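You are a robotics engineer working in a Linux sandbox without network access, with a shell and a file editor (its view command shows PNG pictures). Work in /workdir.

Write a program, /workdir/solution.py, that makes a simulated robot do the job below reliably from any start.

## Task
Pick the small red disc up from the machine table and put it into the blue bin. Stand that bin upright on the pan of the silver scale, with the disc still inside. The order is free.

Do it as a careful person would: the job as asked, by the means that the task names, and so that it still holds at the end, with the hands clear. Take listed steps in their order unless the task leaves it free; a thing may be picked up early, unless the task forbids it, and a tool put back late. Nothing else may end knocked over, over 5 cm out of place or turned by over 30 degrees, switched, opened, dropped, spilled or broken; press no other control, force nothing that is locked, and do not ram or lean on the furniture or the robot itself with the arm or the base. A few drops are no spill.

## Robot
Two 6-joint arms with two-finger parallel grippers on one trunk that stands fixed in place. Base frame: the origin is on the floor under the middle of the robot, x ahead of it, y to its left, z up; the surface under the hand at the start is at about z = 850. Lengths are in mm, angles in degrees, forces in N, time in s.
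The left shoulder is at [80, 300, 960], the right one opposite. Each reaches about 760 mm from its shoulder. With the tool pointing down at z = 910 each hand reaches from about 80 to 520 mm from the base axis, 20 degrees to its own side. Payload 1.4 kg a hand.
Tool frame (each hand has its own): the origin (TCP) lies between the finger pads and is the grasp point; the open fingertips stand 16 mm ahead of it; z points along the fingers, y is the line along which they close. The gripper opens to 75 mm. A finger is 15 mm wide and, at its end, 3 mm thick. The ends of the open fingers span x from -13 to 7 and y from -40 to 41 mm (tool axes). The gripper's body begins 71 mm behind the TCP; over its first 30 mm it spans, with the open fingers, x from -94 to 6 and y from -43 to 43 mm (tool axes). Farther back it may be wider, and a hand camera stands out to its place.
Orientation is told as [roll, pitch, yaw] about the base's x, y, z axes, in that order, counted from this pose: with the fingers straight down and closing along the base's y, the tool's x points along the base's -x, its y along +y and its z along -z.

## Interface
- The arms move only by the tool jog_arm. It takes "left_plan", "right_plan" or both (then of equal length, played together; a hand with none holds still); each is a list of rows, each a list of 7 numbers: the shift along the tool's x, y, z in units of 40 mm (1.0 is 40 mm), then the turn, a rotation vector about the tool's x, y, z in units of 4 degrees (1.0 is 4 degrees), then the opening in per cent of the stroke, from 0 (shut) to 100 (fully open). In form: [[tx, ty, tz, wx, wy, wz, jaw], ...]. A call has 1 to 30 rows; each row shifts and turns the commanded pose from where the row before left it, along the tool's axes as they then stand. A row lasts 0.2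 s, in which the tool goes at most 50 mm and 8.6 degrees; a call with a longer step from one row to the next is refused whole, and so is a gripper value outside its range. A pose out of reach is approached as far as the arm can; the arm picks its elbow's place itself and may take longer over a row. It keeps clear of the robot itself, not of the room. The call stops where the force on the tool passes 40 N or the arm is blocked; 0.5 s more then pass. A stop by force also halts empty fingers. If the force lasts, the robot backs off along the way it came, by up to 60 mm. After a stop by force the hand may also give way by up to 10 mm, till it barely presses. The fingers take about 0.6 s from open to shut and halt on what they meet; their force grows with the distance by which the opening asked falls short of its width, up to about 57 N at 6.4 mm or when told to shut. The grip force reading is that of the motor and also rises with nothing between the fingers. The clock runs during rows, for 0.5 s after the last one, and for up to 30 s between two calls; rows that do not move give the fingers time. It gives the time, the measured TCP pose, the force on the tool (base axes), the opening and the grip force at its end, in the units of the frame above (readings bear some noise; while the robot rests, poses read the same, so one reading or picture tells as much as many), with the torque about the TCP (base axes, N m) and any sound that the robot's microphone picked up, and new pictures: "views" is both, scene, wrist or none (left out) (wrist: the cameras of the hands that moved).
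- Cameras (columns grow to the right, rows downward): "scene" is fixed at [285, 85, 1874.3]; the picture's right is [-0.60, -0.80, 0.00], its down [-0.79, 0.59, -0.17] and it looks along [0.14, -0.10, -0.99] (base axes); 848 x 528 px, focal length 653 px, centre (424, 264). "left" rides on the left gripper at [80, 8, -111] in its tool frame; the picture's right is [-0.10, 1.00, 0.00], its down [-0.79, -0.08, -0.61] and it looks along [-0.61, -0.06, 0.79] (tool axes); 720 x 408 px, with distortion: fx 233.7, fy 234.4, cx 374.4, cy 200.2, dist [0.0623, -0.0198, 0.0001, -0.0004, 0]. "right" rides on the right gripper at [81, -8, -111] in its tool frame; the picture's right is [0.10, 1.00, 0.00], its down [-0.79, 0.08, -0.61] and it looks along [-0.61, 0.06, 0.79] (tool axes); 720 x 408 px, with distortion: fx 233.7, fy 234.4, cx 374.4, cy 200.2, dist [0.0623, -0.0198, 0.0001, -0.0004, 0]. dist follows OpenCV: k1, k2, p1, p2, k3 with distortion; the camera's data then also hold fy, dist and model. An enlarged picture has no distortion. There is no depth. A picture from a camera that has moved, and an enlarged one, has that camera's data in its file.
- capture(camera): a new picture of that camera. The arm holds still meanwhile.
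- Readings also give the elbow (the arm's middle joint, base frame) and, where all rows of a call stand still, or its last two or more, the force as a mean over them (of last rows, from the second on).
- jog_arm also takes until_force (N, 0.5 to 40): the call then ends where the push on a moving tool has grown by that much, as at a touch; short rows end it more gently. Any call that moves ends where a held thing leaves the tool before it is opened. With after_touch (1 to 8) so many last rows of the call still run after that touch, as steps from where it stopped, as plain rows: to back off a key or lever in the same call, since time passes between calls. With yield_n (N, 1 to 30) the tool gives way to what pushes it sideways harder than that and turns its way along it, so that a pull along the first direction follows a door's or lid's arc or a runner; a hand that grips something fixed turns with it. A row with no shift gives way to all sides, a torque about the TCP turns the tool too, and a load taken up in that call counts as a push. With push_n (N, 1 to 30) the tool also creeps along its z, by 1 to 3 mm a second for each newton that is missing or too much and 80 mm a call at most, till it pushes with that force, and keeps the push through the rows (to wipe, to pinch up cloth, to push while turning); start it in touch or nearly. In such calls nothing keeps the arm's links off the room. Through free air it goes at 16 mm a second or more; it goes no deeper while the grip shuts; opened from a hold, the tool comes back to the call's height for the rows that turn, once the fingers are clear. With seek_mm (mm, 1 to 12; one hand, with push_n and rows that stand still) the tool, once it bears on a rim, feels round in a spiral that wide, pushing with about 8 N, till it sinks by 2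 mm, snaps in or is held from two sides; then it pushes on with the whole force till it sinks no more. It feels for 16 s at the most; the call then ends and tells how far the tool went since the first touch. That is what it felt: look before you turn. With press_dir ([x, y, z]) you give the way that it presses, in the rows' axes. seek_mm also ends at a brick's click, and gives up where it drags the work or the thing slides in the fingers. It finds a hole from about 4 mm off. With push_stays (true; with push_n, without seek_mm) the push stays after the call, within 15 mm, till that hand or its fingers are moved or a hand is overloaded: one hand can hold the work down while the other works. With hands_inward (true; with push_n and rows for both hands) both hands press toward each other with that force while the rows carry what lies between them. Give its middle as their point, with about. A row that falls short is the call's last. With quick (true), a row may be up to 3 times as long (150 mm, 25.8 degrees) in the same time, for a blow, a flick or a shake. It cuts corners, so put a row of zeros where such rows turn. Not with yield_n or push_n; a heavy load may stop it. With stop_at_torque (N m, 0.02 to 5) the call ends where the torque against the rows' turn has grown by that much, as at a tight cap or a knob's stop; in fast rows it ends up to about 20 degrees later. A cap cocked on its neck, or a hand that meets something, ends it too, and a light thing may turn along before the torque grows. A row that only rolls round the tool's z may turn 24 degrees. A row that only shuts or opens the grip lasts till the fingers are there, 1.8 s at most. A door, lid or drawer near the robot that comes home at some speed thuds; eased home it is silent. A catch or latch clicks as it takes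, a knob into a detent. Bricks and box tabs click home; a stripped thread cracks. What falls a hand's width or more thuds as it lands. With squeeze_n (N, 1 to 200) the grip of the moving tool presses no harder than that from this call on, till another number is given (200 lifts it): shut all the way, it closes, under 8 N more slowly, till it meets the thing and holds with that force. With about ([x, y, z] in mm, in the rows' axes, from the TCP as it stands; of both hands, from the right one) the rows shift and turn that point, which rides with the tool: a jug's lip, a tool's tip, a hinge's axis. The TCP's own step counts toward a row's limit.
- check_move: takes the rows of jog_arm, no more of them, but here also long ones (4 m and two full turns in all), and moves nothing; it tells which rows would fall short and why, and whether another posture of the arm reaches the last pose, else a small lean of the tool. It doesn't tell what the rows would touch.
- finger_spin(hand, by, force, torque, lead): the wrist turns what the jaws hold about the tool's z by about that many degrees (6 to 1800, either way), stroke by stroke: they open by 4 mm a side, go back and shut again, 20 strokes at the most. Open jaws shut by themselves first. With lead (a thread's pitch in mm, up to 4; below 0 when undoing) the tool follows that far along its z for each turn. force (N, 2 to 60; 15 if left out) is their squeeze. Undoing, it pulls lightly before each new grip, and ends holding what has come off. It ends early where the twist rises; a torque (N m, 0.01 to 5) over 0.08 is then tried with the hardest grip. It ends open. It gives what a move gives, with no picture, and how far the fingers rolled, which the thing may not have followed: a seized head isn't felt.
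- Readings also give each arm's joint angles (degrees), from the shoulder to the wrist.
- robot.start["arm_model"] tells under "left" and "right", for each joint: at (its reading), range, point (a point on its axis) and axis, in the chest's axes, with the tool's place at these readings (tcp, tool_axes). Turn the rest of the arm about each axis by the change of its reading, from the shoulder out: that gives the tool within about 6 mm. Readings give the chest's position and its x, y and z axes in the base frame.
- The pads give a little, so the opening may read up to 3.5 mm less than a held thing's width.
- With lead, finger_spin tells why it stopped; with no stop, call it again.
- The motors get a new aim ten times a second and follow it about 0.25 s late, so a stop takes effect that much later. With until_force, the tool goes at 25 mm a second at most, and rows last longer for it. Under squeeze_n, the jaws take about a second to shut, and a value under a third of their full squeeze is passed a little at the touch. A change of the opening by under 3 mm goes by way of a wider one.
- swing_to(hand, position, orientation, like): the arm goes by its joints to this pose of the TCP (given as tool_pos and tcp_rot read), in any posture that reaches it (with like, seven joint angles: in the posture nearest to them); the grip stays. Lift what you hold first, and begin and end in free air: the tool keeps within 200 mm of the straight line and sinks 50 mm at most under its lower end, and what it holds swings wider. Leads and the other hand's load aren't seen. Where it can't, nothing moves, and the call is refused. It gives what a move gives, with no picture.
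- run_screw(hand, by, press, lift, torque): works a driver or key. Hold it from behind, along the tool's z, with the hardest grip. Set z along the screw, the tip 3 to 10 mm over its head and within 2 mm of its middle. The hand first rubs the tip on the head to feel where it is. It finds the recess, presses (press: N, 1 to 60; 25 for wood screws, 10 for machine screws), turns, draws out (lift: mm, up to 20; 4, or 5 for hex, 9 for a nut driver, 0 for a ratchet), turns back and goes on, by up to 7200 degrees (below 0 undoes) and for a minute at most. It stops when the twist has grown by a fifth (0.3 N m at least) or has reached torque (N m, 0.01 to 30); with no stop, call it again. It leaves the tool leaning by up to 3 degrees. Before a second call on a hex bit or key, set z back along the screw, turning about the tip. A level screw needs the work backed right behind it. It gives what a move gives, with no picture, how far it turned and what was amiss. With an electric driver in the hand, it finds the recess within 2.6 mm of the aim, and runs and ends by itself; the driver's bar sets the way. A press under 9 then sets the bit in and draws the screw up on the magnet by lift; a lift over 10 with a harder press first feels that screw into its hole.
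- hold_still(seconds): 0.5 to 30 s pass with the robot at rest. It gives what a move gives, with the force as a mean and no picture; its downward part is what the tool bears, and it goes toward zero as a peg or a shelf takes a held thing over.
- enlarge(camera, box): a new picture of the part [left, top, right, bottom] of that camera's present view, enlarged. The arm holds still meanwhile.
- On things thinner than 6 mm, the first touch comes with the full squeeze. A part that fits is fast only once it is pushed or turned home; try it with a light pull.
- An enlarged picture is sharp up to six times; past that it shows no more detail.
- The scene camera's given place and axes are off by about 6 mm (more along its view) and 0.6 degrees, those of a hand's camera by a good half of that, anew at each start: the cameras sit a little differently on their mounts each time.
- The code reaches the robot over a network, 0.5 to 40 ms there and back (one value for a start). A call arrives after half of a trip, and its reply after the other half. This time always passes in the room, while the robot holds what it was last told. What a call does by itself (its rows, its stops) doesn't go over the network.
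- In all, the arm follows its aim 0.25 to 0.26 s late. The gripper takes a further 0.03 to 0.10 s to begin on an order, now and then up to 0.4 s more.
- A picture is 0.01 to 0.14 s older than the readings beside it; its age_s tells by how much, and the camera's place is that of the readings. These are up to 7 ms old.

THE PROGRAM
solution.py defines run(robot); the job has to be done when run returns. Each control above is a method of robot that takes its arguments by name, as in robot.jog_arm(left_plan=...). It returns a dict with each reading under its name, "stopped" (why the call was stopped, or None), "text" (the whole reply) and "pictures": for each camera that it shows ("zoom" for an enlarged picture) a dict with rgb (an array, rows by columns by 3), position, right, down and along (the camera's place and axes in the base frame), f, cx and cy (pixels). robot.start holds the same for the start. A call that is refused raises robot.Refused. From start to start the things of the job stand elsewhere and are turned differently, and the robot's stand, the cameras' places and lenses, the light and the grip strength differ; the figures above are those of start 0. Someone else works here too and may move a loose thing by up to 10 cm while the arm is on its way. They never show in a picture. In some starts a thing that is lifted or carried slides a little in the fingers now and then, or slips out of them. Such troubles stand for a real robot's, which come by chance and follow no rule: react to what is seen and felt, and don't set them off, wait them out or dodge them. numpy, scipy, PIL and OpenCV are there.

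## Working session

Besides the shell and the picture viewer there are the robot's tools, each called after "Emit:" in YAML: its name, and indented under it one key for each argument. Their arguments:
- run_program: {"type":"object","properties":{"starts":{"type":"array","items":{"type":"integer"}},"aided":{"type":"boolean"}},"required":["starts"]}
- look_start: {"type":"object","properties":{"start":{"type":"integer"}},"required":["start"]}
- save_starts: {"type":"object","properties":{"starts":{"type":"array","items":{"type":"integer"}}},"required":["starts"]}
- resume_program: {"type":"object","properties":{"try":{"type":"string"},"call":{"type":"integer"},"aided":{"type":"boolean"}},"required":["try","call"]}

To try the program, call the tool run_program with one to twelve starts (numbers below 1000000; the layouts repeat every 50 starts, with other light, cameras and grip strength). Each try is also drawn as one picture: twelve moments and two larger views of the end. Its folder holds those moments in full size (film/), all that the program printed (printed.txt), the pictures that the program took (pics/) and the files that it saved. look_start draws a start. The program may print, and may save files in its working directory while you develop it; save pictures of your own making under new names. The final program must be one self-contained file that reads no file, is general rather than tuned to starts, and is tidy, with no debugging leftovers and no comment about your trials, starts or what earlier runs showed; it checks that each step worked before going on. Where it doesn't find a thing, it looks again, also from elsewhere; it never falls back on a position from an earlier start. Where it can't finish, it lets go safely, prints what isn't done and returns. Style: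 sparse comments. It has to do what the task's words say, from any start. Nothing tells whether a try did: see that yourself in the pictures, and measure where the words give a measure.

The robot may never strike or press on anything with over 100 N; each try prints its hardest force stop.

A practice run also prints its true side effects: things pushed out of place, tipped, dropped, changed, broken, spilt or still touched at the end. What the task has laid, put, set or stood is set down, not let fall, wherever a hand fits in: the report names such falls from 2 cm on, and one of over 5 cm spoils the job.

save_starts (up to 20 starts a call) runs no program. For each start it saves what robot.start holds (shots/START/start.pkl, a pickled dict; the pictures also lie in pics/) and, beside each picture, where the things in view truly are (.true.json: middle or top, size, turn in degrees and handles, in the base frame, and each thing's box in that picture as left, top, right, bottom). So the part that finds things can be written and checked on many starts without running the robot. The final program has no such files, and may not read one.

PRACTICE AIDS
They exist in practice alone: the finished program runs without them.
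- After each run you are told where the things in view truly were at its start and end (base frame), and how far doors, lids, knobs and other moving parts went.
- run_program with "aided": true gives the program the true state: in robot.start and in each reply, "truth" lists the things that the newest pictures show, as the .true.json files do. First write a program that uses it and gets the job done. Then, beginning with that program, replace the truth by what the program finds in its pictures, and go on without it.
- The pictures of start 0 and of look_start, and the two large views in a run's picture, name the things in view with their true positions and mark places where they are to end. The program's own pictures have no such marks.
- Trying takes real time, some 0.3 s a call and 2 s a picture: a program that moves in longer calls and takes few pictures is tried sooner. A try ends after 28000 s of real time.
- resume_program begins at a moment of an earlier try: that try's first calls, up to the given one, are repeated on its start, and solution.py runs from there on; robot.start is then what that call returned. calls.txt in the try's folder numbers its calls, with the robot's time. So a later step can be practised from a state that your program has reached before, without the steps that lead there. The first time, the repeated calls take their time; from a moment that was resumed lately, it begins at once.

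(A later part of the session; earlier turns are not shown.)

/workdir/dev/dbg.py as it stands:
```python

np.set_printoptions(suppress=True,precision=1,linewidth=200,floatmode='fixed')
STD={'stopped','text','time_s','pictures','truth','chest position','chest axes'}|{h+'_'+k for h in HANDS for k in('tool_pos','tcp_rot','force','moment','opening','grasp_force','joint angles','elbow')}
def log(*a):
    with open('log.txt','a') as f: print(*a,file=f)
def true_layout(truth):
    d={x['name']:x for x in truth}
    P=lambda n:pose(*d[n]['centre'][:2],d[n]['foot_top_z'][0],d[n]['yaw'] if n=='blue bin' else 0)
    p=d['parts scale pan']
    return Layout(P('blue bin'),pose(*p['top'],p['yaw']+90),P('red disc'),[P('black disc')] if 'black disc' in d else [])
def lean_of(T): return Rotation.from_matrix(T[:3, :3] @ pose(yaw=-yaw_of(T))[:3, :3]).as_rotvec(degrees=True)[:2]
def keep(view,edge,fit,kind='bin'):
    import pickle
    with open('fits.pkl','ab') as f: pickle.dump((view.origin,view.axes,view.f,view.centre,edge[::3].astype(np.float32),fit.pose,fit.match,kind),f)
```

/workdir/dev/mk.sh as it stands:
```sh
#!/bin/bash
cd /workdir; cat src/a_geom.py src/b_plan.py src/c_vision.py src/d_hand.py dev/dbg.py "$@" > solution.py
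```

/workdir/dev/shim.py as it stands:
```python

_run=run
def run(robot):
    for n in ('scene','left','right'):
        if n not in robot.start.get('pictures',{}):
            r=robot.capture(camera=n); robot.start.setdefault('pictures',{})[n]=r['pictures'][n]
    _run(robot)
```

```bash
cd /workdir; cat src/e_job.py
```

```text
# ---------------------------------------------------------------- the steps

def still_there(before, seen, name, slack=14):
    if seen is None or np.linalg.norm((seen - before)[:3, 3]) > slack:
        raise Retry(f"the {name} is no longer where it was")
    return seen


def land_beside(hand, disc, grip):
    """Sets the open fingertips on the table on either side of the disc."""
    yaw, tilt = attitude(grip)[3:5]
    allowed = 0.35 * np.ptp(pad_zone(tilt)), 7.0
    drift = np.zeros(3)
    for _ in range(4):
        hand.settle(shifted(disc @ pose(z=10) @ grip, -drift), (3, 3, 6))
        disc = shifted(disc, (still_there(disc, hand.find_disc(disc, 20), "disc") - disc)[:3, 3])
        hand.trim(shifted(disc @ pose(z=10) @ grip, -drift), (2, 2, 7))
        hand.touch_down((disc @ grip)[2, 3])
        seen = still_there(disc, hand.find_disc(disc, 20), "disc")[:3, 3]
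        between = (hand.pose - disc @ grip + disc)[:3, 3] - [0, 0, 1]
        sight = seen - hand.lens()
        miss = between - hand.lens() - sight * (between - hand.lens())[2] / sight[2]
        log('   MISS', (miss @ pose(yaw=yaw)[:3, :3])[:2], 'z %.1f' % (between[2] - seen[2]), 'tilt %.0f' % tilt)
        if between[2] - seen[2] < 4 and (abs(miss @ pose(yaw=yaw)[:3, :2]) < allowed).all():
            return
        drift += 0.6 * miss
        hand.move(disc @ pose(z=30) @ grip, speed=70)
    raise Retry("the fingertips did not come down beside the disc")


def pick_disc(hand, layout, grip, level):
    hand.jaw = PICK_OPENING
    disc = hand.expect(layout.disc)
    hand.travel(disc @ grip @ pose(z=-80), level)
    hand.calibrate()
    disc = still_there(disc, hand.find_disc(disc, 60), "disc", 60)
    hand.learn(layout.disc, disc, "disc")
    if hand.reach(layout.disc @ grip) < 0:
        raise Retry("the disc is out of reach this way")
    hand.move(leaned(hand.name, disc @ grip @ pose(z=-36), 3), speed=80)
    hand.calibrate()
    land_beside(hand, still_there(disc, hand.find_disc(disc, 25), "disc", 20), grip)
    hand.grip(0)
    if not 35.5 < hand.opening < 43:
        hand.grip(PICK_OPENING)
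        raise Retry("the fingers missed the disc")
    hand.nudge([0, 0, 30])


def put_disc_in(hand, layout, release, level):
    """Lowers the held disc to the floor of the bin, watching the walls on the way."""
    def station(height):
        return leaned(hand.name, bin_pose @ pose(z=height) @ release, 2)

    bin_pose = hand.expect(layout.bin)
    hand.travel(bin_pose @ release, level)
    bin_pose = still_there(bin_pose, hand.find_bin(bin_pose, 28), "bin", 60)
    hand.learn(layout.bin, bin_pose, "bin")
    if hand.reach(layout.bin @ release) < -3:
        raise Retry("the bin's floor is out of reach this way")
    for height in (BIN_RIM, 40, 18):
        hand.settle(station(height), (2.5, 2.5, 8))
        bin_pose = still_there(bin_pose, hand.find_bin(bin_pose, 10), "bin")
    miss = hand.settle(station(0), (3, 3, 2.5))
    log('   RELEASE miss %.1f' % miss, (np.linalg.inv(bin_pose) @ hand.pose - release)[:3, 3])
    if miss > 10:
        raise Retry("the hand does not get down into the bin")
    hand.grip(RELEASE_OPENING)
    layout.disc = layout.bin @ pose(z=BIN_FLOOR)
    hand.move(station(45), station(BIN_RIM + 10), speed=70)


def move_disc(scene, layout, choice, level):
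    """Takes the disc to the bin, also to one that has been moved meanwhile; failing that, lays it down again."""
    hand, release = choice.hand, choice.goal
    pick_disc(hand, layout, choice.grip, level)
    aside = max(layout.disc, pose(*layout.scale[:3, 3]), key=lambda T: T[1, 3] * HANDS[hand.name])
    for _ in range(3):
        try:
            return put_disc_in(hand, layout, release, level)
        except Retry as trouble:
            if not hand.holds():
                raise
            print(f"Looking again: {trouble}.")
            log('RETRY with disc', trouble)
        hand.travel(aside @ tool(yaw=heading(hand.name, aside), tilt=15), level)
        seen = scene.search_bin(scene.overview(), layout.scale)
        layout.bin = layout.bin if seen is None else seen
        way_in = plan_release(hand, layout.bin)
        if not np.isfinite(way_in.cost):
            break
        release = way_in.grip
    spot = hand.expect(plan_put_back(hand, layout, choice.grip))
    hand.travel(spot, level)
    hand.move(shifted(spot, [0, 0, 20]), speed=80, lean=True)
    hand.touch_down(spot[2, 3])
    hand.grip(PICK_OPENING)
    raise Retry(f"the {hand.name} hand can't bring the disc into the bin")


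def take_bin(hand, layout, choice, level):
    """Pinches a wall of the bin; returns the bin's pose in the hand."""
    hand.jaw = WALL_OPENING
    bin_pose = hand.expect(layout.bin)
    hand.travel(bin_pose @ choice.grip @ pose(z=-70), level)
    hand.calibrate()
    bin_pose = still_there(bin_pose, hand.find_bin(bin_pose, 28), "bin", 60)
    hand.learn(layout.bin, bin_pose, "bin")
    if min(hand.reach(place @ choice.grip) for place in (layout.bin, choice.goal)) < -3:
        raise Retry("the bin is out of reach this way")
    for back in (45, 0):
        hand.settle(bin_pose @ choice.grip @ pose(z=-back), (4, 4, 8))
        hand.calibrate()
        bin_pose = still_there(bin_pose, hand.find_bin(bin_pose, 12), "bin", 20)
    miss = hand.trim(bin_pose @ choice.grip, 3)
    log('   TAKE miss %.1f' % miss, (np.linalg.inv(bin_pose) @ hand.pose - choice.grip)[:3, 3])
    if miss > 8:
        raise Retry("the fingers did not get round the bin's wall")
    hand.grip(0)
    if hand.opening > 16:
        hand.grip(WALL_OPENING)
        raise Retry("the fingers missed the bin's wall")
    return np.linalg.inv(hand.pose) @ bin_pose


def carry_way(start, goal, scale):
    """Places of the carried bin, in short legs that stay clear of the machine."""
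    def forward(place):
        depth = apply(np.linalg.inv(scale) @ place, BIN_OUTLINE)[:, 0].max()
        return shifted(place, scale[:3, 0] * min(FREE_DEPTH - 8 - depth, 0))

    corners = [start, goal] if apart(start, goal) < 80 else [start, forward(start), forward(goal), goal]
    way = [np.append(start[:2, 3], yaw_of(start))]
    for corner in corners[1:]:
        step = np.append(corner[:2, 3] - way[-1][:2], wrap(yaw_of(corner) - way[-1][2]))
        legs = int(np.ceil(np.linalg.norm(step * [1, 1, 1.5]) / 75))
        way += list(way[-1] + np.outer(np.arange(1, legs + 1) / max(legs, 1), step))
    return [pose(x, y, TABLE_Z + CARRY_HEIGHT, yaw) for x, y, yaw in way]


class Carry:
    """The bin in a hand; the hand's camera follows how it hangs in the fingers."""

    def __init__(self, hand, held):
        self.hand, self.held, self.passed = hand, held, []

    def tool_pose(self, place):
        return leaned(self.hand.name, self.hand.expect(place) @ np.linalg.inv(self.held), 1, 8)

    def watch(self):
        tcp = self.hand.pose
        hinge = np.cross([0, 0, 1], tcp[:3, 1]) * np.sign(self.held[1, 3])
        sagged = [shifted(turned(tcp, angle * hinge), [0, 0, -8]) @ self.held for angle in (10, 20, 32)]
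        seen = self.hand.find_bin(tcp @ self.held, 20, sagged)
        if seen is None:
            seen = self.hand.find_bin(tcp @ self.held, 45, sagged)
        if seen is None:
            raise Retry("the bin has slipped")
        log('   HELD change', (np.linalg.inv(tcp @ self.held) @ seen)[:3, 3], turn_between(tcp @ self.held, seen))
        self.held = np.linalg.inv(tcp) @ seen

    def to(self, place):
        """Brings the bin to the place, and levels it there if it has slid."""
        self.passed.append(place)
        for _ in range(3):
            goal = self.tool_pose(place)
            self.hand.settle(goal, (8, 8, 6), speed=90)
            self.watch()
            if np.linalg.norm(turn_between(goal, self.tool_pose(place))) < 6:
                break

    def back(self):
        self.hand.move(*[self.tool_pose(place) for place in self.passed[::-1]], speed=90)

    def set_down(self, place):
        self.hand.settle(self.tool_pose(shifted(place, [0, 0, 18])), (3, 3, 7))
        self.hand.touch_down(self.tool_pose(place)[2, 3])
        log('   SET', (self.hand.pose - self.tool_pose(place))[:3, 3])
        self.hand.grip(WALL_OPENING)


def move_bin(scene, layout, choice, level):
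    hand = choice.hand
    carry = Carry(hand, take_bin(hand, layout, choice, level))
    try:
        for place in carry_way(layout.bin, choice.goal, layout.scale):
            carry.to(place)
        scale = find_scale(scene.overview(), layout.scale)
        if scale is not None and apart(scale, layout.scale) > 12:
            raise Retry("the scale is no longer where it was")
        carry.set_down(choice.goal)
    except Retry:
        if hand.holds():
            carry.back()
            carry.set_down(layout.bin)
        raise
    finally:
        hand.let_go(WALL_OPENING)
        hand.move(leaned(hand.name, hand.command @ pose(z=-60), 2, 10), speed=70)


# ---------------------------------------------------------------- the job

class Job:
    def __init__(self, robot):
        self.scene = Camera(robot, "scene")
        self.hands = [Hand(robot, name) for name in HANDS]
        self.layout = Layout()

    def level(self):
        """The height over which a hand clears the bin."""
        return (PAN_Z if self.layout.bin is None else self.layout.bin[2, 3]) + BIN_RIM + 30

    def park(self):
        for hand in self.hands:
            hand.let_go(RELEASE_OPENING)
            hand.park(self.level())

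    def cameras(self):
        """The scene camera first; then it and a hand's camera, with that hand at other places."""
        yield self.scene
        for hand in self.hands:
            for lookout in hand.lookouts():
                hand.travel(lookout, self.level())
                yield from (self.scene, hand)
            hand.park(self.level())

    def survey(self):
        self.park()
        last, found = self.layout, Layout()
        for camera in self.cameras():
            view = camera.overview()
            if found.scale is None:
                found.scale, found.others = find_scale(view, last.scale), dark_discs(view)
            if found.scale is None:
                continue
            seen = found.bin if camera is self.scene and found.bin is not None else camera.search_bin(view, found.scale)
            if seen is None:
                continue
            found.bin = seen if found.bin is None else found.bin
            disc = camera.search_disc(view, seen, found.scale)
            if disc is not None:
                found.disc = pose(*(found.bin @ np.linalg.inv(seen) @ disc)[:2, 3], disc[2, 3])
                break
        self.park()
        if found.bin is not None and found.disc is None and last.disc is not None and last.disc_in_bin():
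            found.disc = found.bin @ pose(z=BIN_FLOOR)  # it lies nowhere else, so a wall of the bin hides it
        for name in ("scale", "bin", "disc"):
            if getattr(found, name) is None:
                raise GiveUp(f"the {name} is nowhere to be seen")
        log('SURVEY bin', found.bin[:3, 3], '%.1f %.1f' % (yaw_of(found.bin), tilt_of(found.bin)), 'disc', found.disc[:3, 3], [o[:2, 3] for o in found.others], 'off pan %.1f' % apart(found.bin, found.scale))
        self.layout = found

    def step(self):
        layout = self.layout
        move, choice = plan_next(self.hands, layout)
        if not np.isfinite(choice.cost):
            raise GiveUp(f"no hand has a way to move the {move}")
        if move == "bin" and choice.goal[2, 3] == layout.bin[2, 3] == PAN_Z and layout.disc_in_bin():
            if apart(choice.goal, layout.scale) > apart(layout.bin, layout.scale) - 5 and tilt_of(layout.bin) < 6:
                raise GiveUp("no hand reaches nearer to the middle of the pan")
        log('STEP', move, choice.hand.name, '%.1f' % choice.cost, attitude((layout.bin if move == 'bin' else layout.disc) @ choice.grip))
        try:
            (move_disc if move == "disc" else move_bin)(self.scene, layout, choice, self.level())
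        except Retry:
            choice.hand.failures.append(choice.hand.command)
            raise

    def run(self):
        for steps_left in range(MOST_STEPS, -1, -1):
            try:
                self.survey()
                if self.layout.disc_in_bin() and self.layout.bin_on_pan():
                    return
                if steps_left:
                    self.step()
            except Retry as trouble:
                print(f"Looking again: {trouble}.")
                log('RETRY', trouble)
        raise GiveUp("too many steps have failed")

    def open_items(self):
        known = self.layout.bin is not None
        items = {"the disc is not in the bin": known and self.layout.disc_in_bin(),
                 "the bin is not in the middle of the pan": known and self.layout.bin_on_pan()}
        return [item for item, done in items.items() if not done]


def run(robot):
    job = Job(robot)
    try:
        job.run()
        print("Done: the bin stands on the pan of the scale with the disc inside.")
    except GiveUp as reason:
        for _ in range(3):
            with suppress(Retry):
                job.park()
        print(f"Not done, as {reason}. When last seen: {'; '.join(job.open_items())}.")
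```

```bash
cd /workdir; dev/mk.sh src/e_job.py dev/shim.py; python -c "import solution"; wc -l solution.py; cp -r src src_v2
```

```text
1362 solution.py
```

Emit:
run_program:
  starts: [28,29,30,31,32,33,34,35,36,37,38,39]
  aided: true

```text
start 28: the program ran to its end; ended at 112 s after 74 calls; force stops 0; side effects: none; picture: runs/018_start28/film.png
truly, at the start (base frame, mm): red disc middle [476.0, 312.0, 852.0], turned 166.0 degrees; blue bin middle [403.0, 183.0, 889.0], turned -129.0 degrees; parts scale pan top [508.0, -42.0, 868.0], turned -90.0 degrees; black disc middle [450.0, 438.0, 852.0], turned -90.0 degrees; parts scale tare button middle [404.0, -97.0, 869.0], slid to -0.0 (shut 0.0, open 2.0); parts scale middle [490.0, -42.0, 859.0], turned -90.0 degrees; masking tape strip middle [850.0, 224.0, 915.0], turned -90.0 degrees
truly, at the end (base frame, mm): red disc middle [497.0, -48.0, 873.0], turned -106.0 degrees; blue bin middle [506.0, -56.0, 907.0], turned -91.0 degrees; parts scale pan top [508.0, -42.0, 868.0], turned -90.0 degrees; black disc middle [450.0, 438.0, 852.0], turned -90.0 degrees; parts scale tare button middle [404.0, -97.0, 869.0], slid to -0.0 (shut 0.0, open 2.0); top machine drawer middle [429.0, -695.0, 692.0], slid to 0.0 (shut 0.0, open 360.0)
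truly, parts that move: parts scale tare button slides from 0 (shut) to 2 (open) mm: -0 at the start, -0 to -0 on the way, -0 at the end; first cupboard door turns from 0 (shut) to 110 (open) degrees: 0 at the start, 0 to 0 on the way, 0 at the end; top machine drawer slides from 0 (shut) to 360 (open) mm: 0 at the start, 0 to 0 on the way, 0 at the end; bin drawer slides from 0 (shut) to 170 (open) mm: 0 at the start, 0 to 0 on the way, 0 at the end
Done: the bin stands on the pan of the scale with the disc inside.

start 29: the program ran to its end; ended at 100 s after 72 calls; force stops 0; side effects: none; picture: runs/018_start29/film.png
truly, at the start (base frame, mm): red disc middle [544.0, 337.0, 852.0], turned 111.0 degrees; blue bin middle [450.0, 4.0, 889.0], turned -87.0 degrees; parts scale pan top [515.0, -160.0, 868.0], turned -90.0 degrees; parts scale tare button middle [411.0, -215.0, 869.0], slid to -0.0 (shut 0.0, open 2.0); parts scale middle [497.0, -160.0, 859.0], turned -90.0 degrees; black disc middle [457.0, 320.0, 852.0], turned -90.0 degrees; top machine drawer middle [479.0, -695.0, 692.0], slid to 0.0 (shut 0.0, open 360.0)
truly, at the end (base frame, mm): red disc middle [511.0, -173.0, 873.0], turned 23.0 degrees; blue bin middle [519.0, -162.0, 907.0], turned -90.0 degrees; parts scale pan top [515.0, -160.0, 868.0], turned -90.0 degrees; black disc middle [457.0, 320.0, 852.0], turned -90.0 degrees; parts scale tare button middle [411.0, -215.0, 869.0], slid to -0.0 (shut 0.0, open 2.0); parts scale middle [497.0, -160.0, 859.0], turned -90.0 degrees
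truly, parts that move: parts scale tare button slides from 0 (shut) to 2 (open) mm: -0 at the start, -0 to -0 on the way, -0 at the end; top machine drawer slides from 0 (shut) to 360 (open) mm: 0 at the start, 0 to 0 on the way, 0 at the end; first cupboard door turns from 0 (shut) to 110 (open) degrees: 0 at the start, 0 to 0 on the way, 0 at the end; second cupboard door turns from 0 (shut) to 110 (open) degrees: 0 at the start, 0 to 0 on the way, 0 at the end
Done: the bin stands on the pan of the scale with the disc inside.

start 30: the program ran to its end; ended at 106 s after 77 calls; force stops 0; side effects: none; picture: runs/018_start30/film.png
truly, at the start (base frame, mm): red disc middle [479.0, 247.0, 852.0], turned 42.0 degrees; blue bin middle [418.0, 78.0, 889.0], turned -168.0 degrees; parts scale pan top [558.0, -119.0, 868.0], turned -90.0 degrees; black disc middle [500.0, 361.0, 852.0], turned -90.0 degrees; parts scale tare button middle [454.0, -174.0, 869.0], slid to -0.0 (shut 0.0, open 2.0); parts scale middle [540.0, -119.0, 859.0], turned -90.0 degrees; first cupboard door middle [359.0, 231.0, 470.0], turned to 0.0 degrees (shut 0.0, open 110.0); second cupboard door middle [359.0, -141.0, 470.0], turned to 0.0 degrees (shut 0.0, open 110.0)
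truly, at the end (base frame, mm): red disc middle [569.0, -112.0, 873.0], turned 56.0 degrees; blue bin middle [555.0, -120.0, 907.0], turned -179.0 degrees; parts scale pan top [558.0, -119.0, 868.0], turned -90.0 degrees; black disc middle [500.0, 361.0, 852.0], turned -90.0 degrees; parts scale tare button middle [454.0, -174.0, 869.0], slid to -0.0 (shut 0.0, open 2.0); parts scale middle [540.0, -119.0, 859.0], turned -90.0 degrees
truly, parts that move: parts scale tare button slides from 0 (shut) to 2 (open) mm: -0 at the start, -0 to -0 on the way, -0 at the end; first cupboard door turns from 0 (shut) to 110 (open) degrees: 0 at the start, 0 to 0 on the way, 0 at the end; second cupboard door turns from 0 (shut) to 110 (open) degrees: 0 at the start, 0 to 0 on the way, 0 at the end; bin drawer slides from 0 (shut) to 170 (open) mm: 0 at the start, 0 to 0 on the way, 0 at the end
Done: the bin stands on the pan of the scale with the disc inside.

start 31: the program ran to its end; ended at 125 s after 85 calls; force stops 0; side effects: none; picture: runs/018_start31/film.png
truly, at the start (base frame, mm): red disc middle [457.0, 220.0, 852.0], turned -105.0 degrees; blue bin middle [506.0, 3.0, 889.0], turned 51.0 degrees; parts scale pan top [608.0, -191.0, 868.0], turned -90.0 degrees; parts scale tare button middle [504.0, -246.0, 869.0], slid to -0.0 (shut 0.0, open 2.0); black disc middle [550.0, 289.0, 852.0], turned -90.0 degrees; parts scale middle [590.0, -191.0, 859.0], turned -90.0 degrees; second cupboard door middle [409.0, -241.0, 470.0], turned to 0.0 degrees (shut 0.0, open 110.0); first cupboard door middle [409.0, 131.0, 470.0], turned to 0.0 degrees (shut 0.0, open 110.0)
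truly, at the end (base frame, mm): red disc middle [616.0, -184.0, 873.0], turned -61.0 degrees; blue bin middle [607.0, -186.0, 907.0], turned 92.0 degrees; parts scale pan top [608.0, -191.0, 868.0], turned -90.0 degrees; parts scale tare button middle [504.0, -246.0, 869.0], slid to -0.0 (shut 0.0, open 2.0); black disc middle [550.0, 289.0, 852.0], turned -90.0 degrees; parts scale middle [590.0, -191.0, 859.0], turned -90.0 degrees
truly, parts that move: parts scale tare button slides from 0 (shut) to 2 (open) mm: -0 at the start, -0 to -0 on the way, -0 at the end; second cupboard door turns from 0 (shut) to 110 (open) degrees: 0 at the start, 0 to 0 on the way, 0 at the end; first cupboard door turns from 0 (shut) to 110 (open) degrees: 0 at the start, 0 to 0 on the way, 0 at the end; bin drawer slides from 0 (shut) to 170 (open) mm: 0 at the start, 0 to 0 on the way, 0 at the end
Done: the bin stands on the pan of the scale with the disc inside.

start 32: the program ran to its end; ended at 124 s after 81 calls; force stops 0; side effects: none; picture: runs/018_start32/film.png
truly, at the start (base frame, mm): red disc middle [489.0, 8.0, 852.0], turned -111.0 degrees; blue bin middle [536.0, -112.0, 889.0], turned 17.0 degrees; parts scale pan top [558.0, -297.0, 868.0], turned -90.0 degrees; parts scale tare button middle [454.0, -352.0, 869.0], slid to -0.0 (shut 0.0, open 2.0); parts scale middle [540.0, -297.0, 859.0], turned -90.0 degrees; black disc middle [500.0, 183.0, 852.0], turned -90.0 degrees; first cupboard door middle [359.0, 231.0, 470.0], turned to 0.0 degrees (shut 0.0, open 110.0); second cupboard door middle [359.0, -141.0, 470.0], turned to 0.0 degrees (shut 0.0, open 110.0)
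truly, at the end (base frame, mm): red disc middle [559.0, -289.0, 873.0], turned -72.0 degrees; blue bin middle [559.0, -295.0, 907.0], turned 1.0 degrees; parts scale pan top [558.0, -297.0, 868.0], turned -90.0 degrees; parts scale tare button middle [454.0, -352.0, 869.0], slid to -0.0 (shut 0.0, open 2.0); parts scale middle [540.0, -297.0, 859.0], turned -90.0 degrees; black disc middle [500.0, 183.0, 852.0], turned -90.0 degrees
truly, parts that move: parts scale tare button slides from 0 (shut) to 2 (open) mm: -0 at the start, -0 to -0 on the way, -0 at the end; first cupboard door turns from 0 (shut) to 110 (open) degrees: 0 at the start, 0 to 0 on the way, 0 at the end; second cupboard door turns from 0 (shut) to 110 (open) degrees: 0 at the start, 0 to 0 on the way, 0 at the end; bin drawer slides from 0 (shut) to 170 (open) mm: 0 at the start, 0 to 0 on the way, 0 at the end
Looking again: the bin is no longer where it was.
Done: the bin stands on the pan of the scale with the disc inside.

start 33: the program ran to its end; ended at 158 s after 105 calls; force stops 0; side effects: none; picture: runs/018_start33/film.png
truly, at the start (base frame, mm): red disc middle [538.0, 195.0, 852.0], turned 164.0 degrees; blue bin middle [563.0, 12.0, 889.0], turned 103.0 degrees; parts scale pan top [672.0, -160.0, 868.0], turned -90.0 degrees; parts scale tare button middle [568.0, -215.0, 869.0], slid to -0.0 (shut 0.0, open 2.0); black disc middle [614.0, 320.0, 852.0], turned -90.0 degrees; parts scale middle [654.0, -160.0, 859.0], turned -90.0 degrees; first cupboard door middle [359.0, 281.0, 470.0], turned to 0.0 degrees (shut 0.0, open 110.0); top machine drawer middle [479.0, -695.0, 692.0], slid to 0.0 (shut 0.0, open 360.0)
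truly, at the end (base frame, mm): red disc middle [689.0, -171.0, 873.0], turned 57.0 degrees; blue bin middle [672.0, -157.0, 907.0], turned 91.0 degrees; parts scale pan top [672.0, -160.0, 868.0], turned -90.0 degrees; parts scale tare button middle [568.0, -215.0, 869.0], slid to -0.0 (shut 0.0, open 2.0); black disc middle [614.0, 320.0, 852.0], turned -90.0 degrees; top machine drawer middle [479.0, -695.0, 692.0], slid to 0.0 (shut 0.0, open 360.0)
truly, parts that move: parts scale tare button slides from 0 (shut) to 2 (open) mm: -0 at the start, -0 to -0 on the way, -0 at the end; first cupboard door turns from 0 (shut) to 110 (open) degrees: 0 at the start, 0 to 0 on the way, 0 at the end; top machine drawer slides from 0 (shut) to 360 (open) mm: 0 at the start, 0 to 0 on the way, 0 at the end; bin drawer slides from 0 (shut) to 170 (open) mm: 0 at the start, 0 to 0 on the way, 0 at the end
Done: the bin stands on the pan of the scale with the disc inside.

start 34: the program ran to its end; ended at 110 s after 77 calls; force stops 0; side effects: none; picture: runs/018_start34/film.png
truly, at the start (base frame, mm): red disc middle [546.0, 21.0, 852.0], turned -74.0 degrees; blue bin middle [404.0, -86.0, 889.0], turned -136.0 degrees; parts scale pan top [508.0, -309.0, 868.0], turned -90.0 degrees; parts scale tare button middle [404.0, -364.0, 869.0], slid to -0.0 (shut 0.0, open 2.0); black disc middle [450.0, 171.0, 852.0], turned -90.0 degrees; parts scale middle [490.0, -309.0, 859.0], turned -90.0 degrees; first cupboard door middle [309.0, 231.0, 470.0], turned to 0.0 degrees (shut 0.0, open 110.0); second cupboard door middle [309.0, -141.0, 470.0], turned to 0.0 degrees (shut 0.0, open 110.0)
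truly, at the end (base frame, mm): red disc middle [514.0, -294.0, 873.0], turned -126.0 degrees; blue bin middle [510.0, -303.0, 907.0], turned -90.0 degrees; parts scale pan top [508.0, -309.0, 868.0], turned -90.0 degrees; parts scale tare button middle [404.0, -364.0, 869.0], slid to -0.0 (shut 0.0, open 2.0); parts scale middle [490.0, -309.0, 859.0], turned -90.0 degrees; black disc middle [450.0, 171.0, 852.0], turned -90.0 degrees
truly, parts that move: parts scale tare button slides from 0 (shut) to 2 (open) mm: -0 at the start, -0 to -0 on the way, -0 at the end; first cupboard door turns from 0 (shut) to 110 (open) degrees: 0 at the start, 0 to 0 on the way, 0 at the end; second cupboard door turns from 0 (shut) to 110 (open) degrees: 0 at the start, 0 to 0 on the way, 0 at the end; bin drawer slides from 0 (shut) to 170 (open) mm: 0 at the start, 0 to 0 on the way, 0 at the end
Done: the bin stands on the pan of the scale with the disc inside.

start 35: the program ran to its end; ended at 160 s after 109 calls; force stops 0; side effects: none; picture: runs/018_start35/film.png
truly, at the start (base frame, mm): red disc middle [546.0, 200.0, 852.0], turned 153.0 degrees; blue bin middle [543.0, 31.0, 889.0], turned 93.0 degrees; parts scale pan top [662.0, -210.0, 868.0], turned -90.0 degrees; parts scale tare button middle [558.0, -265.0, 869.0], slid to -0.0 (shut 0.0, open 2.0); black disc middle [604.0, 270.0, 852.0], turned -90.0 degrees; parts scale middle [644.0, -210.0, 859.0], turned -90.0 degrees; first cupboard door middle [309.0, 231.0, 470.0], turned to 0.0 degrees (shut 0.0, open 110.0)
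truly, at the end (base frame, mm): red disc middle [673.0, -217.0, 873.0], turned 75.0 degrees; blue bin middle [665.0, -206.0, 907.0], turned 91.0 degrees; parts scale pan top [662.0, -210.0, 868.0], turned -90.0 degrees; parts scale tare button middle [558.0, -265.0, 869.0], slid to -0.0 (shut 0.0, open 2.0); black disc middle [604.0, 270.0, 852.0], turned -90.0 degrees
truly, parts that move: parts scale tare button slides from 0 (shut) to 2 (open) mm: -0 at the start, -0 to -0 on the way, -0 at the end; first cupboard door turns from 0 (shut) to 110 (open) degrees: 0 at the start, 0 to 0 on the way, 0 at the end; bin drawer slides from 0 (shut) to 170 (open) mm: 0 at the start, 0 to 0 on the way, -0 at the end
Done: the bin stands on the pan of the scale with the disc inside.

start 36: the program ran to its end; ended at 130 s after 91 calls; force stops 0; side effects: none; picture: runs/018_start36/film.png
truly, at the start (base frame, mm): red disc middle [630.0, 131.0, 852.0], turned 40.0 degrees; blue bin middle [494.0, 44.0, 889.0], turned 138.0 degrees; parts scale pan top [608.0, -177.0, 868.0], turned -90.0 degrees; parts scale tare button middle [504.0, -232.0, 869.0], slid to -0.0 (shut 0.0, open 2.0); black disc middle [550.0, 303.0, 852.0], turned -90.0 degrees; parts scale middle [590.0, -177.0, 859.0], turned -90.0 degrees; top machine drawer middle [529.0, -545.0, 692.0], slid to 0.0 (shut 0.0, open 360.0); first cupboard door middle [409.0, 431.0, 470.0], turned to 0.0 degrees (shut 0.0, open 110.0)
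truly, at the end (base frame, mm): red disc middle [612.0, -180.0, 873.0], turned -20.0 degrees; blue bin middle [602.0, -172.0, 907.0], turned 91.0 degrees; parts scale pan top [608.0, -177.0, 868.0], turned -90.0 degrees; parts scale tare button middle [504.0, -232.0, 869.0], slid to -0.0 (shut 0.0, open 2.0); black disc middle [550.0, 303.0, 852.0], turned -90.0 degrees; top machine drawer middle [529.0, -545.0, 692.0], slid to 0.0 (shut 0.0, open 360.0); parts scale middle [590.0, -177.0, 859.0], turned -90.0 degrees
truly, parts that move: parts scale tare button slides from 0 (shut) to 2 (open) mm: -0 at the start, -0 to -0 on the way, -0 at the end; top machine drawer slides from 0 (shut) to 360 (open) mm: 0 at the start, 0 to 0 on the way, 0 at the end; first cupboard door turns from 0 (shut) to 110 (open) degrees: 0 at the start, 0 to 0 on the way, 0 at the end; bin drawer slides from 0 (shut) to 170 (open) mm: 0 at the start, 0 to 0 on the way, 0 at the end; second cupboard door turns from 0 (shut) to 110 (open) degrees: 0 at the start, 0 to 0 on the way, 0 at the end; suction pen button slides from 0 (shut) to 3 (open) mm: -0 at the start, -0 to -0 on the way, -0 at the end
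Done: the bin stands on the pan of the scale with the disc inside.

start 37: the program ran to its end; ended at 117 s after 78 calls; force stops 0; side effects: none; picture: runs/018_start37/film.png
truly, at the start (base frame, mm): red disc middle [482.0, 199.0, 852.0], turned -22.0 degrees; blue bin middle [496.0, -37.0, 889.0], turned -18.0 degrees; parts scale pan top [446.0, -260.0, 868.0], turned -90.0 degrees; parts scale tare button middle [342.0, -315.0, 869.0], slid to -0.0 (shut 0.0, open 2.0); black disc middle [388.0, 220.0, 852.0], turned -90.0 degrees; parts scale middle [428.0, -260.0, 859.0], turned -90.0 degrees; second cupboard door middle [359.0, -191.0, 470.0], turned to 0.0 degrees (shut 0.0, open 110.0); first cupboard door middle [359.0, 181.0, 470.0], turned to 0.0 degrees (shut 0.0, open 110.0)
truly, at the end (base frame, mm): red disc middle [467.0, -275.0, 873.0], turned -11.0 degrees; blue bin middle [444.0, -262.0, 907.0], turned 0.0 degrees; parts scale pan top [446.0, -260.0, 868.0], turned -90.0 degrees; parts scale tare button middle [342.0, -315.0, 869.0], slid to -0.0 (shut 0.0, open 2.0); parts scale middle [428.0, -260.0, 859.0], turned -90.0 degrees; black disc middle [388.0, 220.0, 852.0], turned -90.0 degrees
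truly, parts that move: parts scale tare button slides from 0 (shut) to 2 (open) mm: -0 at the start, -0 to -0 on the way, -0 at the end; second cupboard door turns from 0 (shut) to 110 (open) degrees: 0 at the start, 0 to 0 on the way, 0 at the end; first cupboard door turns from 0 (shut) to 110 (open) degrees: 0 at the start, 0 to 0 on the way, 0 at the end; bin drawer slides from 0 (shut) to 170 (open) mm: 0 at the start, 0 to 0 on the way, 0 at the end
Done: the bin stands on the pan of the scale with the disc inside.

start 38: the program ran to its end; ended at 107 s after 76 calls; force stops 0; side effects: none; picture: runs/018_start38/film.png
truly, at the start (base frame, mm): red disc middle [582.0, 45.0, 852.0], turned 96.0 degrees; blue bin middle [560.0, -166.0, 889.0], turned 76.0 degrees; parts scale pan top [558.0, -401.0, 868.0], turned -90.0 degrees; parts scale tare button middle [454.0, -456.0, 869.0], slid to -0.0 (shut 0.0, open 2.0); parts scale middle [540.0, -401.0, 859.0], turned -90.0 degrees; black disc middle [500.0, 79.0, 852.0], turned -90.0 degrees; first cupboard door middle [359.0, 231.0, 470.0], turned to 0.0 degrees (shut 0.0, open 110.0); second cupboard door middle [359.0, -141.0, 470.0], turned to 0.0 degrees (shut 0.0, open 110.0)
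truly, at the end (base frame, mm): red disc middle [569.0, -411.0, 873.0], turned 153.0 degrees; blue bin middle [553.0, -401.0, 907.0], turned 90.0 degrees; parts scale pan top [558.0, -401.0, 868.0], turned -90.0 degrees; parts scale tare button middle [454.0, -456.0, 869.0], slid to -0.0 (shut 0.0, open 2.0); parts scale middle [540.0, -401.0, 859.0], turned -90.0 degrees
truly, parts that move: parts scale tare button slides from 0 (shut) to 2 (open) mm: -0 at the start, -0 to -0 on the way, -0 at the end; first cupboard door turns from 0 (shut) to 110 (open) degrees: 0 at the start, 0 to 0 on the way, 0 at the end; second cupboard door turns from 0 (shut) to 110 (open) degrees: 0 at the start, 0 to 0 on the way, 0 at the end; bin drawer slides from 0 (shut) to 170 (open) mm: 0 at the start, 0 to 0 on the way, 0 at the end; top machine drawer slides from 0 (shut) to 360 (open) mm: 0 at the start, 0 to 0 on the way, 0 at the end
Done: the bin stands on the pan of the scale with the disc inside.

start 39: the program ran to its end; ended at 130 s after 80 calls; force stops 0; side effects: none; picture: runs/018_start39/film.png
truly, at the start (base frame, mm): red disc middle [416.0, -102.0, 852.0], turned -110.0 degrees; blue bin middle [515.0, -122.0, 889.0], turned 176.0 degrees; parts scale pan top [508.0, -416.0, 868.0], turned -90.0 degrees; parts scale tare button middle [404.0, -471.0, 869.0], slid to -0.0 (shut 0.0, open 2.0); parts scale middle [490.0, -416.0, 859.0], turned -90.0 degrees; black disc middle [450.0, 64.0, 852.0], turned -90.0 degrees; second cupboard door middle [309.0, -191.0, 470.0], turned to 0.0 degrees (shut 0.0, open 110.0); first cupboard door middle [309.0, 181.0, 470.0], turned to 0.0 degrees (shut 0.0, open 110.0)
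truly, at the end (base frame, mm): red disc middle [511.0, -423.0, 873.0], turned -179.0 degrees; blue bin middle [506.0, -412.0, 907.0], turned 91.0 degrees; parts scale pan top [508.0, -416.0, 868.0], turned -90.0 degrees; parts scale tare button middle [404.0, -471.0, 869.0], slid to -0.0 (shut 0.0, open 2.0); parts scale middle [490.0, -416.0, 859.0], turned -90.0 degrees; black disc middle [450.0, 64.0, 852.0], turned -90.0 degrees
truly, parts that move: parts scale tare button slides from 0 (shut) to 2 (open) mm: -0 at the start, -0 to -0 on the way, -0 at the end; second cupboard door turns from 0 (shut) to 110 (open) degrees: 0 at the start, 0 to 0 on the way, 0 at the end; first cupboard door turns from 0 (shut) to 110 (open) degrees: 0 at the start, 0 to 0 on the way, 0 at the end; bin drawer slides from 0 (shut) to 170 (open) mm: 0 at the start, 0 to 0 on the way, 0 at the end
Looking again: the disc is no longer where it was.
Done: the bin stands on the pan of the scale with the disc inside.
```

```bash
cd /workdir; python dev/brief.py 018; cat runs/018_start28/printed.txt; ls runs/018_start28; cat runs/018_start28/log.txt | cut -c1-190
```

```text
018_start28 | disc left 0.4 o15/2 m(-2 -1 z-0) o9/4 bin left 0.3 o13/3 H15/9 | off 13 bin>=0.70 disc>=0.99 search>=0.97 F10 lens1
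018_start29 | disc left 0.4 o15/3 m(0 2 z-1) o10/3 bin right 0.0 o15/4 | off 3 bin>=0.76 disc>=0.99 search>=0.98 F13 lens2
018_start30 | disc left 0.4 o7/2 m(1 0 z0) o14/4 bin right 0.2 o13/4 | off 4 bin>=0.83 disc>=0.98 search>=0.96 F13 lens2
018_start31 | disc right 5.2 o13/1 m(-4 -2 z-0) m(-1 0 z-0) o13/1 bin right 0.6 o13/2 | off 3 bin>=0.72 disc>=0.99 search>=0.90 F14 lens1
018_start32 | disc right 4.1 o11/1 m(2 1 z0) R:with disc the bin moved o13/1 bin right 1.8 o12/1 | off 1 bin>=0.19 disc>=0.98 search>=0.74 F15 lens1
018_start33 | bin left 2.9 o5/2 disc left 2.6 o1/4 m(-1 -0 z-0) o6/3 bin right 0.8 o8/1 | off 2 bin>=0.56 disc>=0.98 search>=0.88 F17 lens2
018_start34 | disc left 2.8 o5/2 m(1 0 z-1) o8/3 bin right 0.2 o17/2 | off 6 bin>=0.79 disc>=0.98 search>=0.97 F14 lens2
018_start35 | bin right 2.9 o11/2 disc left 1.0 o9/3 m(-0 -1 z-1) o10/4 bin right 0.9 o13/2 | off 6 bin>=0.65 disc>=0.97 search>=0.94 F17 lens2
018_start36 | disc left 2.8 o14/4 m(10 -1 z5) m(-6 2 z-0) m(-2 2 z-1) o12/5 bin right 0.4 o5/3 | off 6 bin>=0.71 disc>=0.95 search>=0.85 F17 lens2
018_start37 | disc left 1.2 o10/1 m(-0 -2 z1) o8/3 bin right 0.0 o11/4 H10/4 | off 4 bin>=0.56 disc>=0.99 search>=0.76 F13 lens2
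018_start38 | disc right 4.4 o4/1 m(-2 1 z-1) o4/2 bin right 0.1 o2/2 | off 5 bin>=0.87 disc>=0.98 search>=0.97 F12 lens1
018_start39 | disc right 1.8 o8/3 R:the disc moved(bin 0 disc 69) disc right 1.8 o8/3 m(0 0 z-0) o13/5 bin right 0.6 o6/5 | off 4 bin>=0.80 disc>=0.99 search>=0.98 F12 lens1
Done: the bin stands on the pan of the scale with the disc inside.
calls.txt
film
film.png
fits.pkl
log.txt
pics
printed.txt
solution.py
   left t 3.1 12 cmd [ 270.0  440.0 1000.0   20.0   10.0    0.0] err [ 3.1  2.1 -2.0  0.1  0.3  0.3] m33 F [3.9, 0.3, 1.4] op 74.8 0.1  
   right t 5.7 10 cmd [ 270.0 -440.0 1000.0  -20.0   10.0   -0.0] err [-0.1 -0.9 -0.5 -0.1 -0.3  0.0] m33 F [4.5, -2.7, 3.4] op 75.2 0.1  
scale [('0.63', array([499.0, -33.9,  -0.4]))]
search scene [393.1 190.3 865.9] [0.3 0.2] ['-129 0.97', '51 0.43', '-129 0.97', '51 0.43', '53 0.57', '-129 0.97'] 432
   upright 0.47
disc scene [467.5 321.0 857.1] [0.5 0.2 0.0] 1.00 112
SURVEY bin [394.6 196.1 850.0] -128.2 0.0 disc [468.6 324.4 850.0] [array([442.1, 450.1])] off pan 252.6
STEP disc left 0.4 [464.2 324.4 867.3   0.0  15.0   0.0]
   left t 17.8 8 cmd [443.5 324.4 973.3   0.0  15.0   0.0] err [-2.8  0.3  2.8  0.0  0.0 -0.4] m49 F [-7.0, -0.2, -1.9] op 68.2 0.1  
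lens left [ 0.4 -4.2 -3.8]
disc left [470.7 309.9 845.3] [ 0.3  2.3 -0.0] 0.99 106
   offset [  2.1 -14.6  -4.7] [ 0.3  2.3 -0.0]
   left t 19.8 6 cmd [459.1 309.6 897.8  -0.1  12.7   0.3] err [-0.0  0.1  4.8 -0.2  0.1 -0.5] m73 F [-0.3, 0.4, 0.2] op 68.2 0.0  
disc left [474.5 310.9 846.2] [0.6 1.7 0.0] 1.00 106
   left t 21.3 3 cmd [470.9 310.7 873.6  -0.1  13.3   0.6] err [ 2.1  0.4  6.4  0.0  0.7 -0.3] m82 F [3.6, 0.7, 2.5] op 68.2 0.0  
   left t 22.2 2 cmd [469.1 310.3 867.8  -0.1  13.3   0.6] err [ 1.4 -0.6  5.1 -0.1  0.5 -0.4] m85 F [0.4, 0.8, 2.3] op 68.2 0.1  
disc left [475.3 311.3 846.8] [0.4 1.9 0.0] 0.99 101
   left t 23.4 2 cmd [469.1 310.3 864.2  -0.1  13.3   0.6] err [ 2.1 -0.3  5.8 -0.2  0.7 -0.4] m86 F [-0.6, 0.9, 2.2] op 68.2 0.1  
   left t 24.3 2 cmd [469.1 310.3 859.2  -0.1  13.3   0.6] err [ 1.5 -0.5  7.4 -0.2  0.7 -0.4] m88 F [-0.9, 0.0, 0.5] op 68.2 0.1  
   left t 25.3 2 cmd [469.1 310.3 854.2  -0.1  13.3   0.6] err [ 2.0 -0.2 10.3 -0.2  0.7 -0.3] m90 F [1.2, -0.2, 5.4] op 68.2 0.1  
   left t 26.2 2 cmd [469.1 310.3 849.2  -0.1  13.3   0.6] err [ 2.0 -0.2 15.0 -0.2  0.7 -0.3] m92 F [2.8, 0.7, 8.1] op 68.2 0.1  
disc left [475.9 311.6 846.4] [0.3 2.1 0.0] 0.99 97
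   MISS [-1.5 -1.3] z -0.5 tilt 15
   left t 28.1 4 cmd [469.1 310.3 849.2  -0.1  13.3   0.6] err [ 3.3 -0.2 15.1 -0.2  1.3 -0.2] m92 F [-1.3, -0.7, 6.0] op 38.4 56.4  
   left t 29.5 4 cmd [469.1 310.3 879.2  -0.1  13.3   0.6] err [-0.5 -0.4 -3.0 -0.2 -0.5 -0.3] m80 F [-2.4, 0.5, -1.2] op 38.4 55.3  
   left t 33.3 16 cmd [395.2 192.0 974.8  50.7  28.8   2.3] err [-1.1  2.2 -0.1 -0.0 -0.6 -0.3] m34 F [-4.3, 2.5, -2.7] op 38.4 55.5  
bin left [393.8 187.4 849.4] [0.3 3.7] -130.5 0.83 287 2
   offset [-0.7 -8.7 -0.6] [ 0.3  3.7 -2.4]
   left t 35.5 3 cmd [398.3 197.5 950.7  47.8  27.8   3.4] err [ 0.0 -1.1  5.7  0.5  0.2 -0.8] m46 F [0.7, -1.8, 2.0] op 38.4 55.8  
bin left [395.1 188.7 849.5] [0.3 3.6] -130.4 0.82 271 2
   left t 37.4 4 cmd [397.2 199.1 914.9  47.9  27.8   3.3] err [ 0.7 -1.0  6.0  0.3  0.2 -0.6] m63 F [-0.7, -1.4, 2.2] op 38.4 56.1  
bin left [397.3 188.3 849.2] [0.3 3.4] -130.7 0.92 441 2
   left t 39.2 3 cmd [397.8 198.7 892.7  47.7  28.0   3.1] err [ 0.3 -0.9  5.2  0.2  0.1 -0.5] m73 F [2.4, -1.7, 1.7] op 38.4 55.9  
bin left [398.5 187.6 848.6] [0.3 3.0] -131.0 0.89 466 2
   left t 41.0 3 cmd [397.9 198.1 874.1  47.6  28.2   2.8] err [ 1.3 -0.6  5.5  0.3  0.0 -0.4] m82 F [0.5, -1.4, 1.3] op 38.4 56.6  
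   left t 41.9 2 cmd [396.7 198.7 869.1  47.6  28.2   2.8] err [ 0.8 -0.3  5.0  0.4  0.0 -0.4] m85 F [0.0, -0.5, 2.0] op 38.4 56.2  
   RELEASE miss 0.5 [ 0.1 -0.5 -0.0]
   left t 43.3 4 cmd [396.7 198.7 869.1  47.6  28.2   2.8] err [ 1.2 -0.4  4.4  0.0  0.0 -0.4] m85 F [0.2, -0.7, 1.4] op 47.7 0.1  
   left t 45.4 8 cmd [402.5 197.7 960.0  47.6  28.2   2.8] err [-0.5 -0.3 -6.2 -0.6 -0.4  0.9] m44 F [0.0, -1.2, -1.8] op 47.7 0.0  
   left t 48.0 10 cmd [ 270.0  440.0 1000.0   20.0   10.0    0.0] err [-1.1 -1.2 -1.2  0.2  0.0  0.3] m33 F [0.5, -1.7, 0.6] op 47.7 0.0  
scale [('0.63', array([499.0, -33.9,  -0.4])), ('0.64', array([498.9, -33.8,  -0.4]))]
search scene [393.1 190.2 866.2] [0.3 0.2] ['-129 0.98', '51 0.42', '-129 0.98', '51 0.42', '53 0.57', '-129 0.97'] 432
   upright 0.47
disc scene [395.2 213.0 848.9] [-1.2 -1.5  0.0] 1.00 111
SURVEY bin [394.4 196.2 850.0] -128.2 0.0 disc [394.8 211.4 853.0] [array([442.2, 449.8])] off pan 252.6
STEP bin left 0.3 [423.8 233.5 900.0 -38.2  35.0  -0.0]
   left t 59.0 15 cmd [401.0 249.0 974.8 -39.2  32.0  -2.5] err [-2.7  2.4 -0.5  0.9 -0.7 -0.5] m82 F [-4.6, 0.6, -2.0] op 55.7 0.2  
bin left [397.8 183.7 847.3] [-0.1  1.3] -131.0 0.87 426 2
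   offset [  3.4 -12.5  -2.7] [-0.1  1.3 -2.9]
   left t 61.2 5 cmd [411.5 236.6 933.7 -40.4  34.1  -1.1] err [ 1.3  1.6  4.9 -0.3  0.3  0.4] m97 F [1.3, 0.2, 1.7] op 55.7 0.1  
bin left [399.5 184.2 846.7] [-0.2  1.1] -130.7 0.78 394 2
   left t 63.4 5 cmd [431.4 220.4 895.9 -40.1  34.3  -1.0] err [ 2.5  1.8  4.9 -0.2  0.3  0.1] m93 F [1.9, 1.6, 0.2] op 55.7 0.0  
bin left [400.9 185.4 847.4] [0.1 1.4] -130.2 0.70 377 2
   left t 65.0 2 cmd [430.4 219.9 892.2 -40.1  34.3  -1.0] err [ 2.1  1.2  5.0 -0.2  0.3  0.1] m92 F [0.8, 1.4, 1.5] op 55.7 0.1  
   TAKE miss 0.8 [0.6 0.1 0.5]
   left t 66.8 4 cmd [430.4 219.9 892.2 -40.1  34.3  -1.0] err [ 2.1  0.8  5.2 -0.2  0.4 -0.1] m92 F [-1.8, 0.8, 3.0] op 8.0 56.1  
   left t 68.1 4 cmd [429.9 218.7 939.2 -41.1  34.9  -1.2] err [-2.6  2.0 -8.0  1.2 -1.4 -0.9] m106 F [-0.6, 0.1, -3.1] op 8.9 56.5  
   left t 69.1 2 cmd [432.2 216.8 946.4 -41.1  34.9  -1.2] err [-2.6  2.4 -8.2  0.7 -1.1 -0.6] m105 F [-0.7, 0.2, -2.5] op 8.9 55.5  
bin left [405.6 189.3 877.6] [ 6.2 -4.2] -130.8 0.84 397 2
   HELD change [ -9.9   3.8 -10.8] [ 5.9 -6.7 -0.2]
   left t 71.7 5 cmd [427.5 219.7 943.7 -35.1  33.3 -11.8] err [-2.5  0.6 -1.5 -0.2 -0.8  0.5] m92 F [-6.4, -1.3, -3.4] op 8.7 56.3  
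bin left [395.4 185.5 888.1] [0.9 1.4] -130.8 0.90 446 2
   HELD change [-0.6 -0.1  0.6] [ 0.2 -0.2  0.2]
   left t 73.8 5 cmd [441.3 166.0 942.9 -25.8  33.1 -12.0] err [-5.1  3.0 -2.5 -0.2 -1.1 -0.3] m107 F [-5.4, 1.4, -1.9] op 8.7 55.6  
bin left [411.4 129.7 887.4] [-0.1  2.3] -122.0 0.85 391 2
   HELD change [-0.1 -0.2  0.4] [-0.2 -0.0 -0.0]
   left t 75.9 5 cmd [454.6 111.3 942.8 -16.5  32.8 -11.5] err [-5.5  4.0 -3.0 -0.5 -1.1  0.1] m113 F [-3.5, 2.9, -1.8] op 8.7 56.1  
bin left [431.1  72.5 885.8] [0.1 2.4] -112.7 0.82 435 2
   HELD change [ 0.7  0.3 -0.5] [-0.2  0.1 -0.2]
   left t 78.1 5 cmd [467.1  56.4 943.6  -7.2  32.8 -11.0] err [-2.8  4.4 -1.4 -0.7 -0.3  0.4] m108 F [-4.4, 3.5, -1.2] op 8.7 56.3  
bin left [454.6  16.5 887.6] [0.2 1.7] -103.1 0.78 430 5
   HELD change [-0.4  0.1  0.1] [-0.0  0.2  0.1]
   left t 82.3 5 cmd [479.4  -0.8 943.8   2.0  33.0 -10.7] err [-1.6  4.9 -1.5 -0.7 -0.7  0.2] m69 F [-5.4, 4.4, -2.9] op 8.7 56.2  
bin left [475.2 -41.0 887.9] [-0.0  1.8] -93.9 0.73 353 5
   HELD change [-0.1  0.0  0.2] [-0.0 -0.1 -0.1]
   left t 86.0 3 cmd [503.9  -1.1 943.6   2.0  32.8 -10.6] err [-5.2  2.1 -1.3 -0.3 -0.3  0.3] m51 F [-8.6, 5.0, -2.9] op 8.7 56.1  
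bin left [496.6 -44.9 887.7] [-0.2  1.7] -93.6 0.73 355 5
   HELD change [ 0.9  0.0 -0.1] [-0.3  0.1 -0.1]
scale [('0.48', array([499.0, -33.8, 359.3])), ('0.50', array([498.8, -34.0,  -0.6]))]
   left t 91.2 2 cmd [503.7  -0.6 937.9   1.9  33.0 -10.2] err [-4.7  1.6  2.3 -0.2 -0.5  0.0] m54 F [-1.8, 0.9, 0.4] op 8.7 56.0  
   left t 92.2 2 cmd [507.9  -1.9 935.9   1.9  33.0 -10.2] err [-6.6  2.2 -3.4 -0.5 -1.1  0.6] m51 F [-5.4, 4.1, -2.9] op 8.7 55.7  
   left t 93.1 2 cmd [510.1  -2.7 940.8   1.9  33.0 -10.2] err [-3.2 -0.3 -0.0 -0.2 -0.3  0.0] m47 F [-7.5, 3.8, -3.3] op 8.7 56.5  
   left t 94.1 2 cmd [507.2  -0.5 938.2   1.9  33.0 -10.2] err [-3.5 -0.7 -3.7 -0.5 -0.9  0.5] m51 F [7.2, -4.7, 2.2] op 8.7 55.5  
   left t 95.4 4 cmd [507.2  -0.5 919.9   1.9  33.0 -10.2] err [-2.1 -0.9  0.6 -0.3 -0.4  0.1] m59 F [3.8, -3.5, 2.7] op 8.7 56.0  
   left t 96.4 2 cmd [507.2  -0.5 914.9   1.9  33.0 -10.2] err [-0.3 -2.1  4.9 -0.1  0.2 -0.3] m61 F [4.2, -4.5, 5.8] op 8.6 56.6  
   left t 97.3 2 cmd [507.2  -0.5 909.9   1.9  33.0 -10.2] err [ 2.0 -3.0  9.9  0.3  0.9 -0.9] m63 F [4.2, -3.2, 4.1] op 8.6 56.2  
   left t 98.3 2 cmd [507.2  -0.5 904.9   1.9  33.0 -10.2] err [ 2.6 -3.4 14.2  0.5  1.3 -1.2] m65 F [2.7, -1.5, 5.4] op 8.6 55.8  
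   SET [ 6.1 -3.3 -0.8]
   left t 100.0 4 cmd [507.2  -0.5 904.9   1.9  33.0 -10.2] err [ 1.7 -2.7 12.5  0.3  1.0 -1.0] m65 F [1.1, -0.6, 3.4] op 56.7 0.1  
   left t 101.8 6 cmd [474.7   9.1 954.5   1.9  33.0 -10.2] err [ 2.8 -1.8 -3.2 -0.4 -0.3 -0.3] m72 F [4.9, -2.0, -0.4] op 56.7 0.0  
   left t 105.6 16 cmd [ 270.0  440.0 1000.0   20.0   10.0    0.0] err [ 0.4  0.9 -1.3  0.0 -0.2  0.1] m33 F [-3.3, -3.3, -3.3] op 56.7 0.0  
scale [('0.60', array([498.8, -33.7,  -0.5])), ('0.61', array([498.7, -33.7,  -0.5]))]
search scene [494.9 -48.2 880.4] [0.2 0.7] ['-91 0.97', '89 0.65', '-91 0.97', '89 0.65', '-91 0.97', '89 0.65'] 491
   upright 0.58
disc scene [488.4 -38.9 867.6] [-2.3 -0.3 -0.0] 1.00 113
SURVEY bin [498.7 -46.7 868.0] -91.8 0.0 disc [487.7 -39.3 871.0] [array([442.2, 449.8])] off pan 13.0
```

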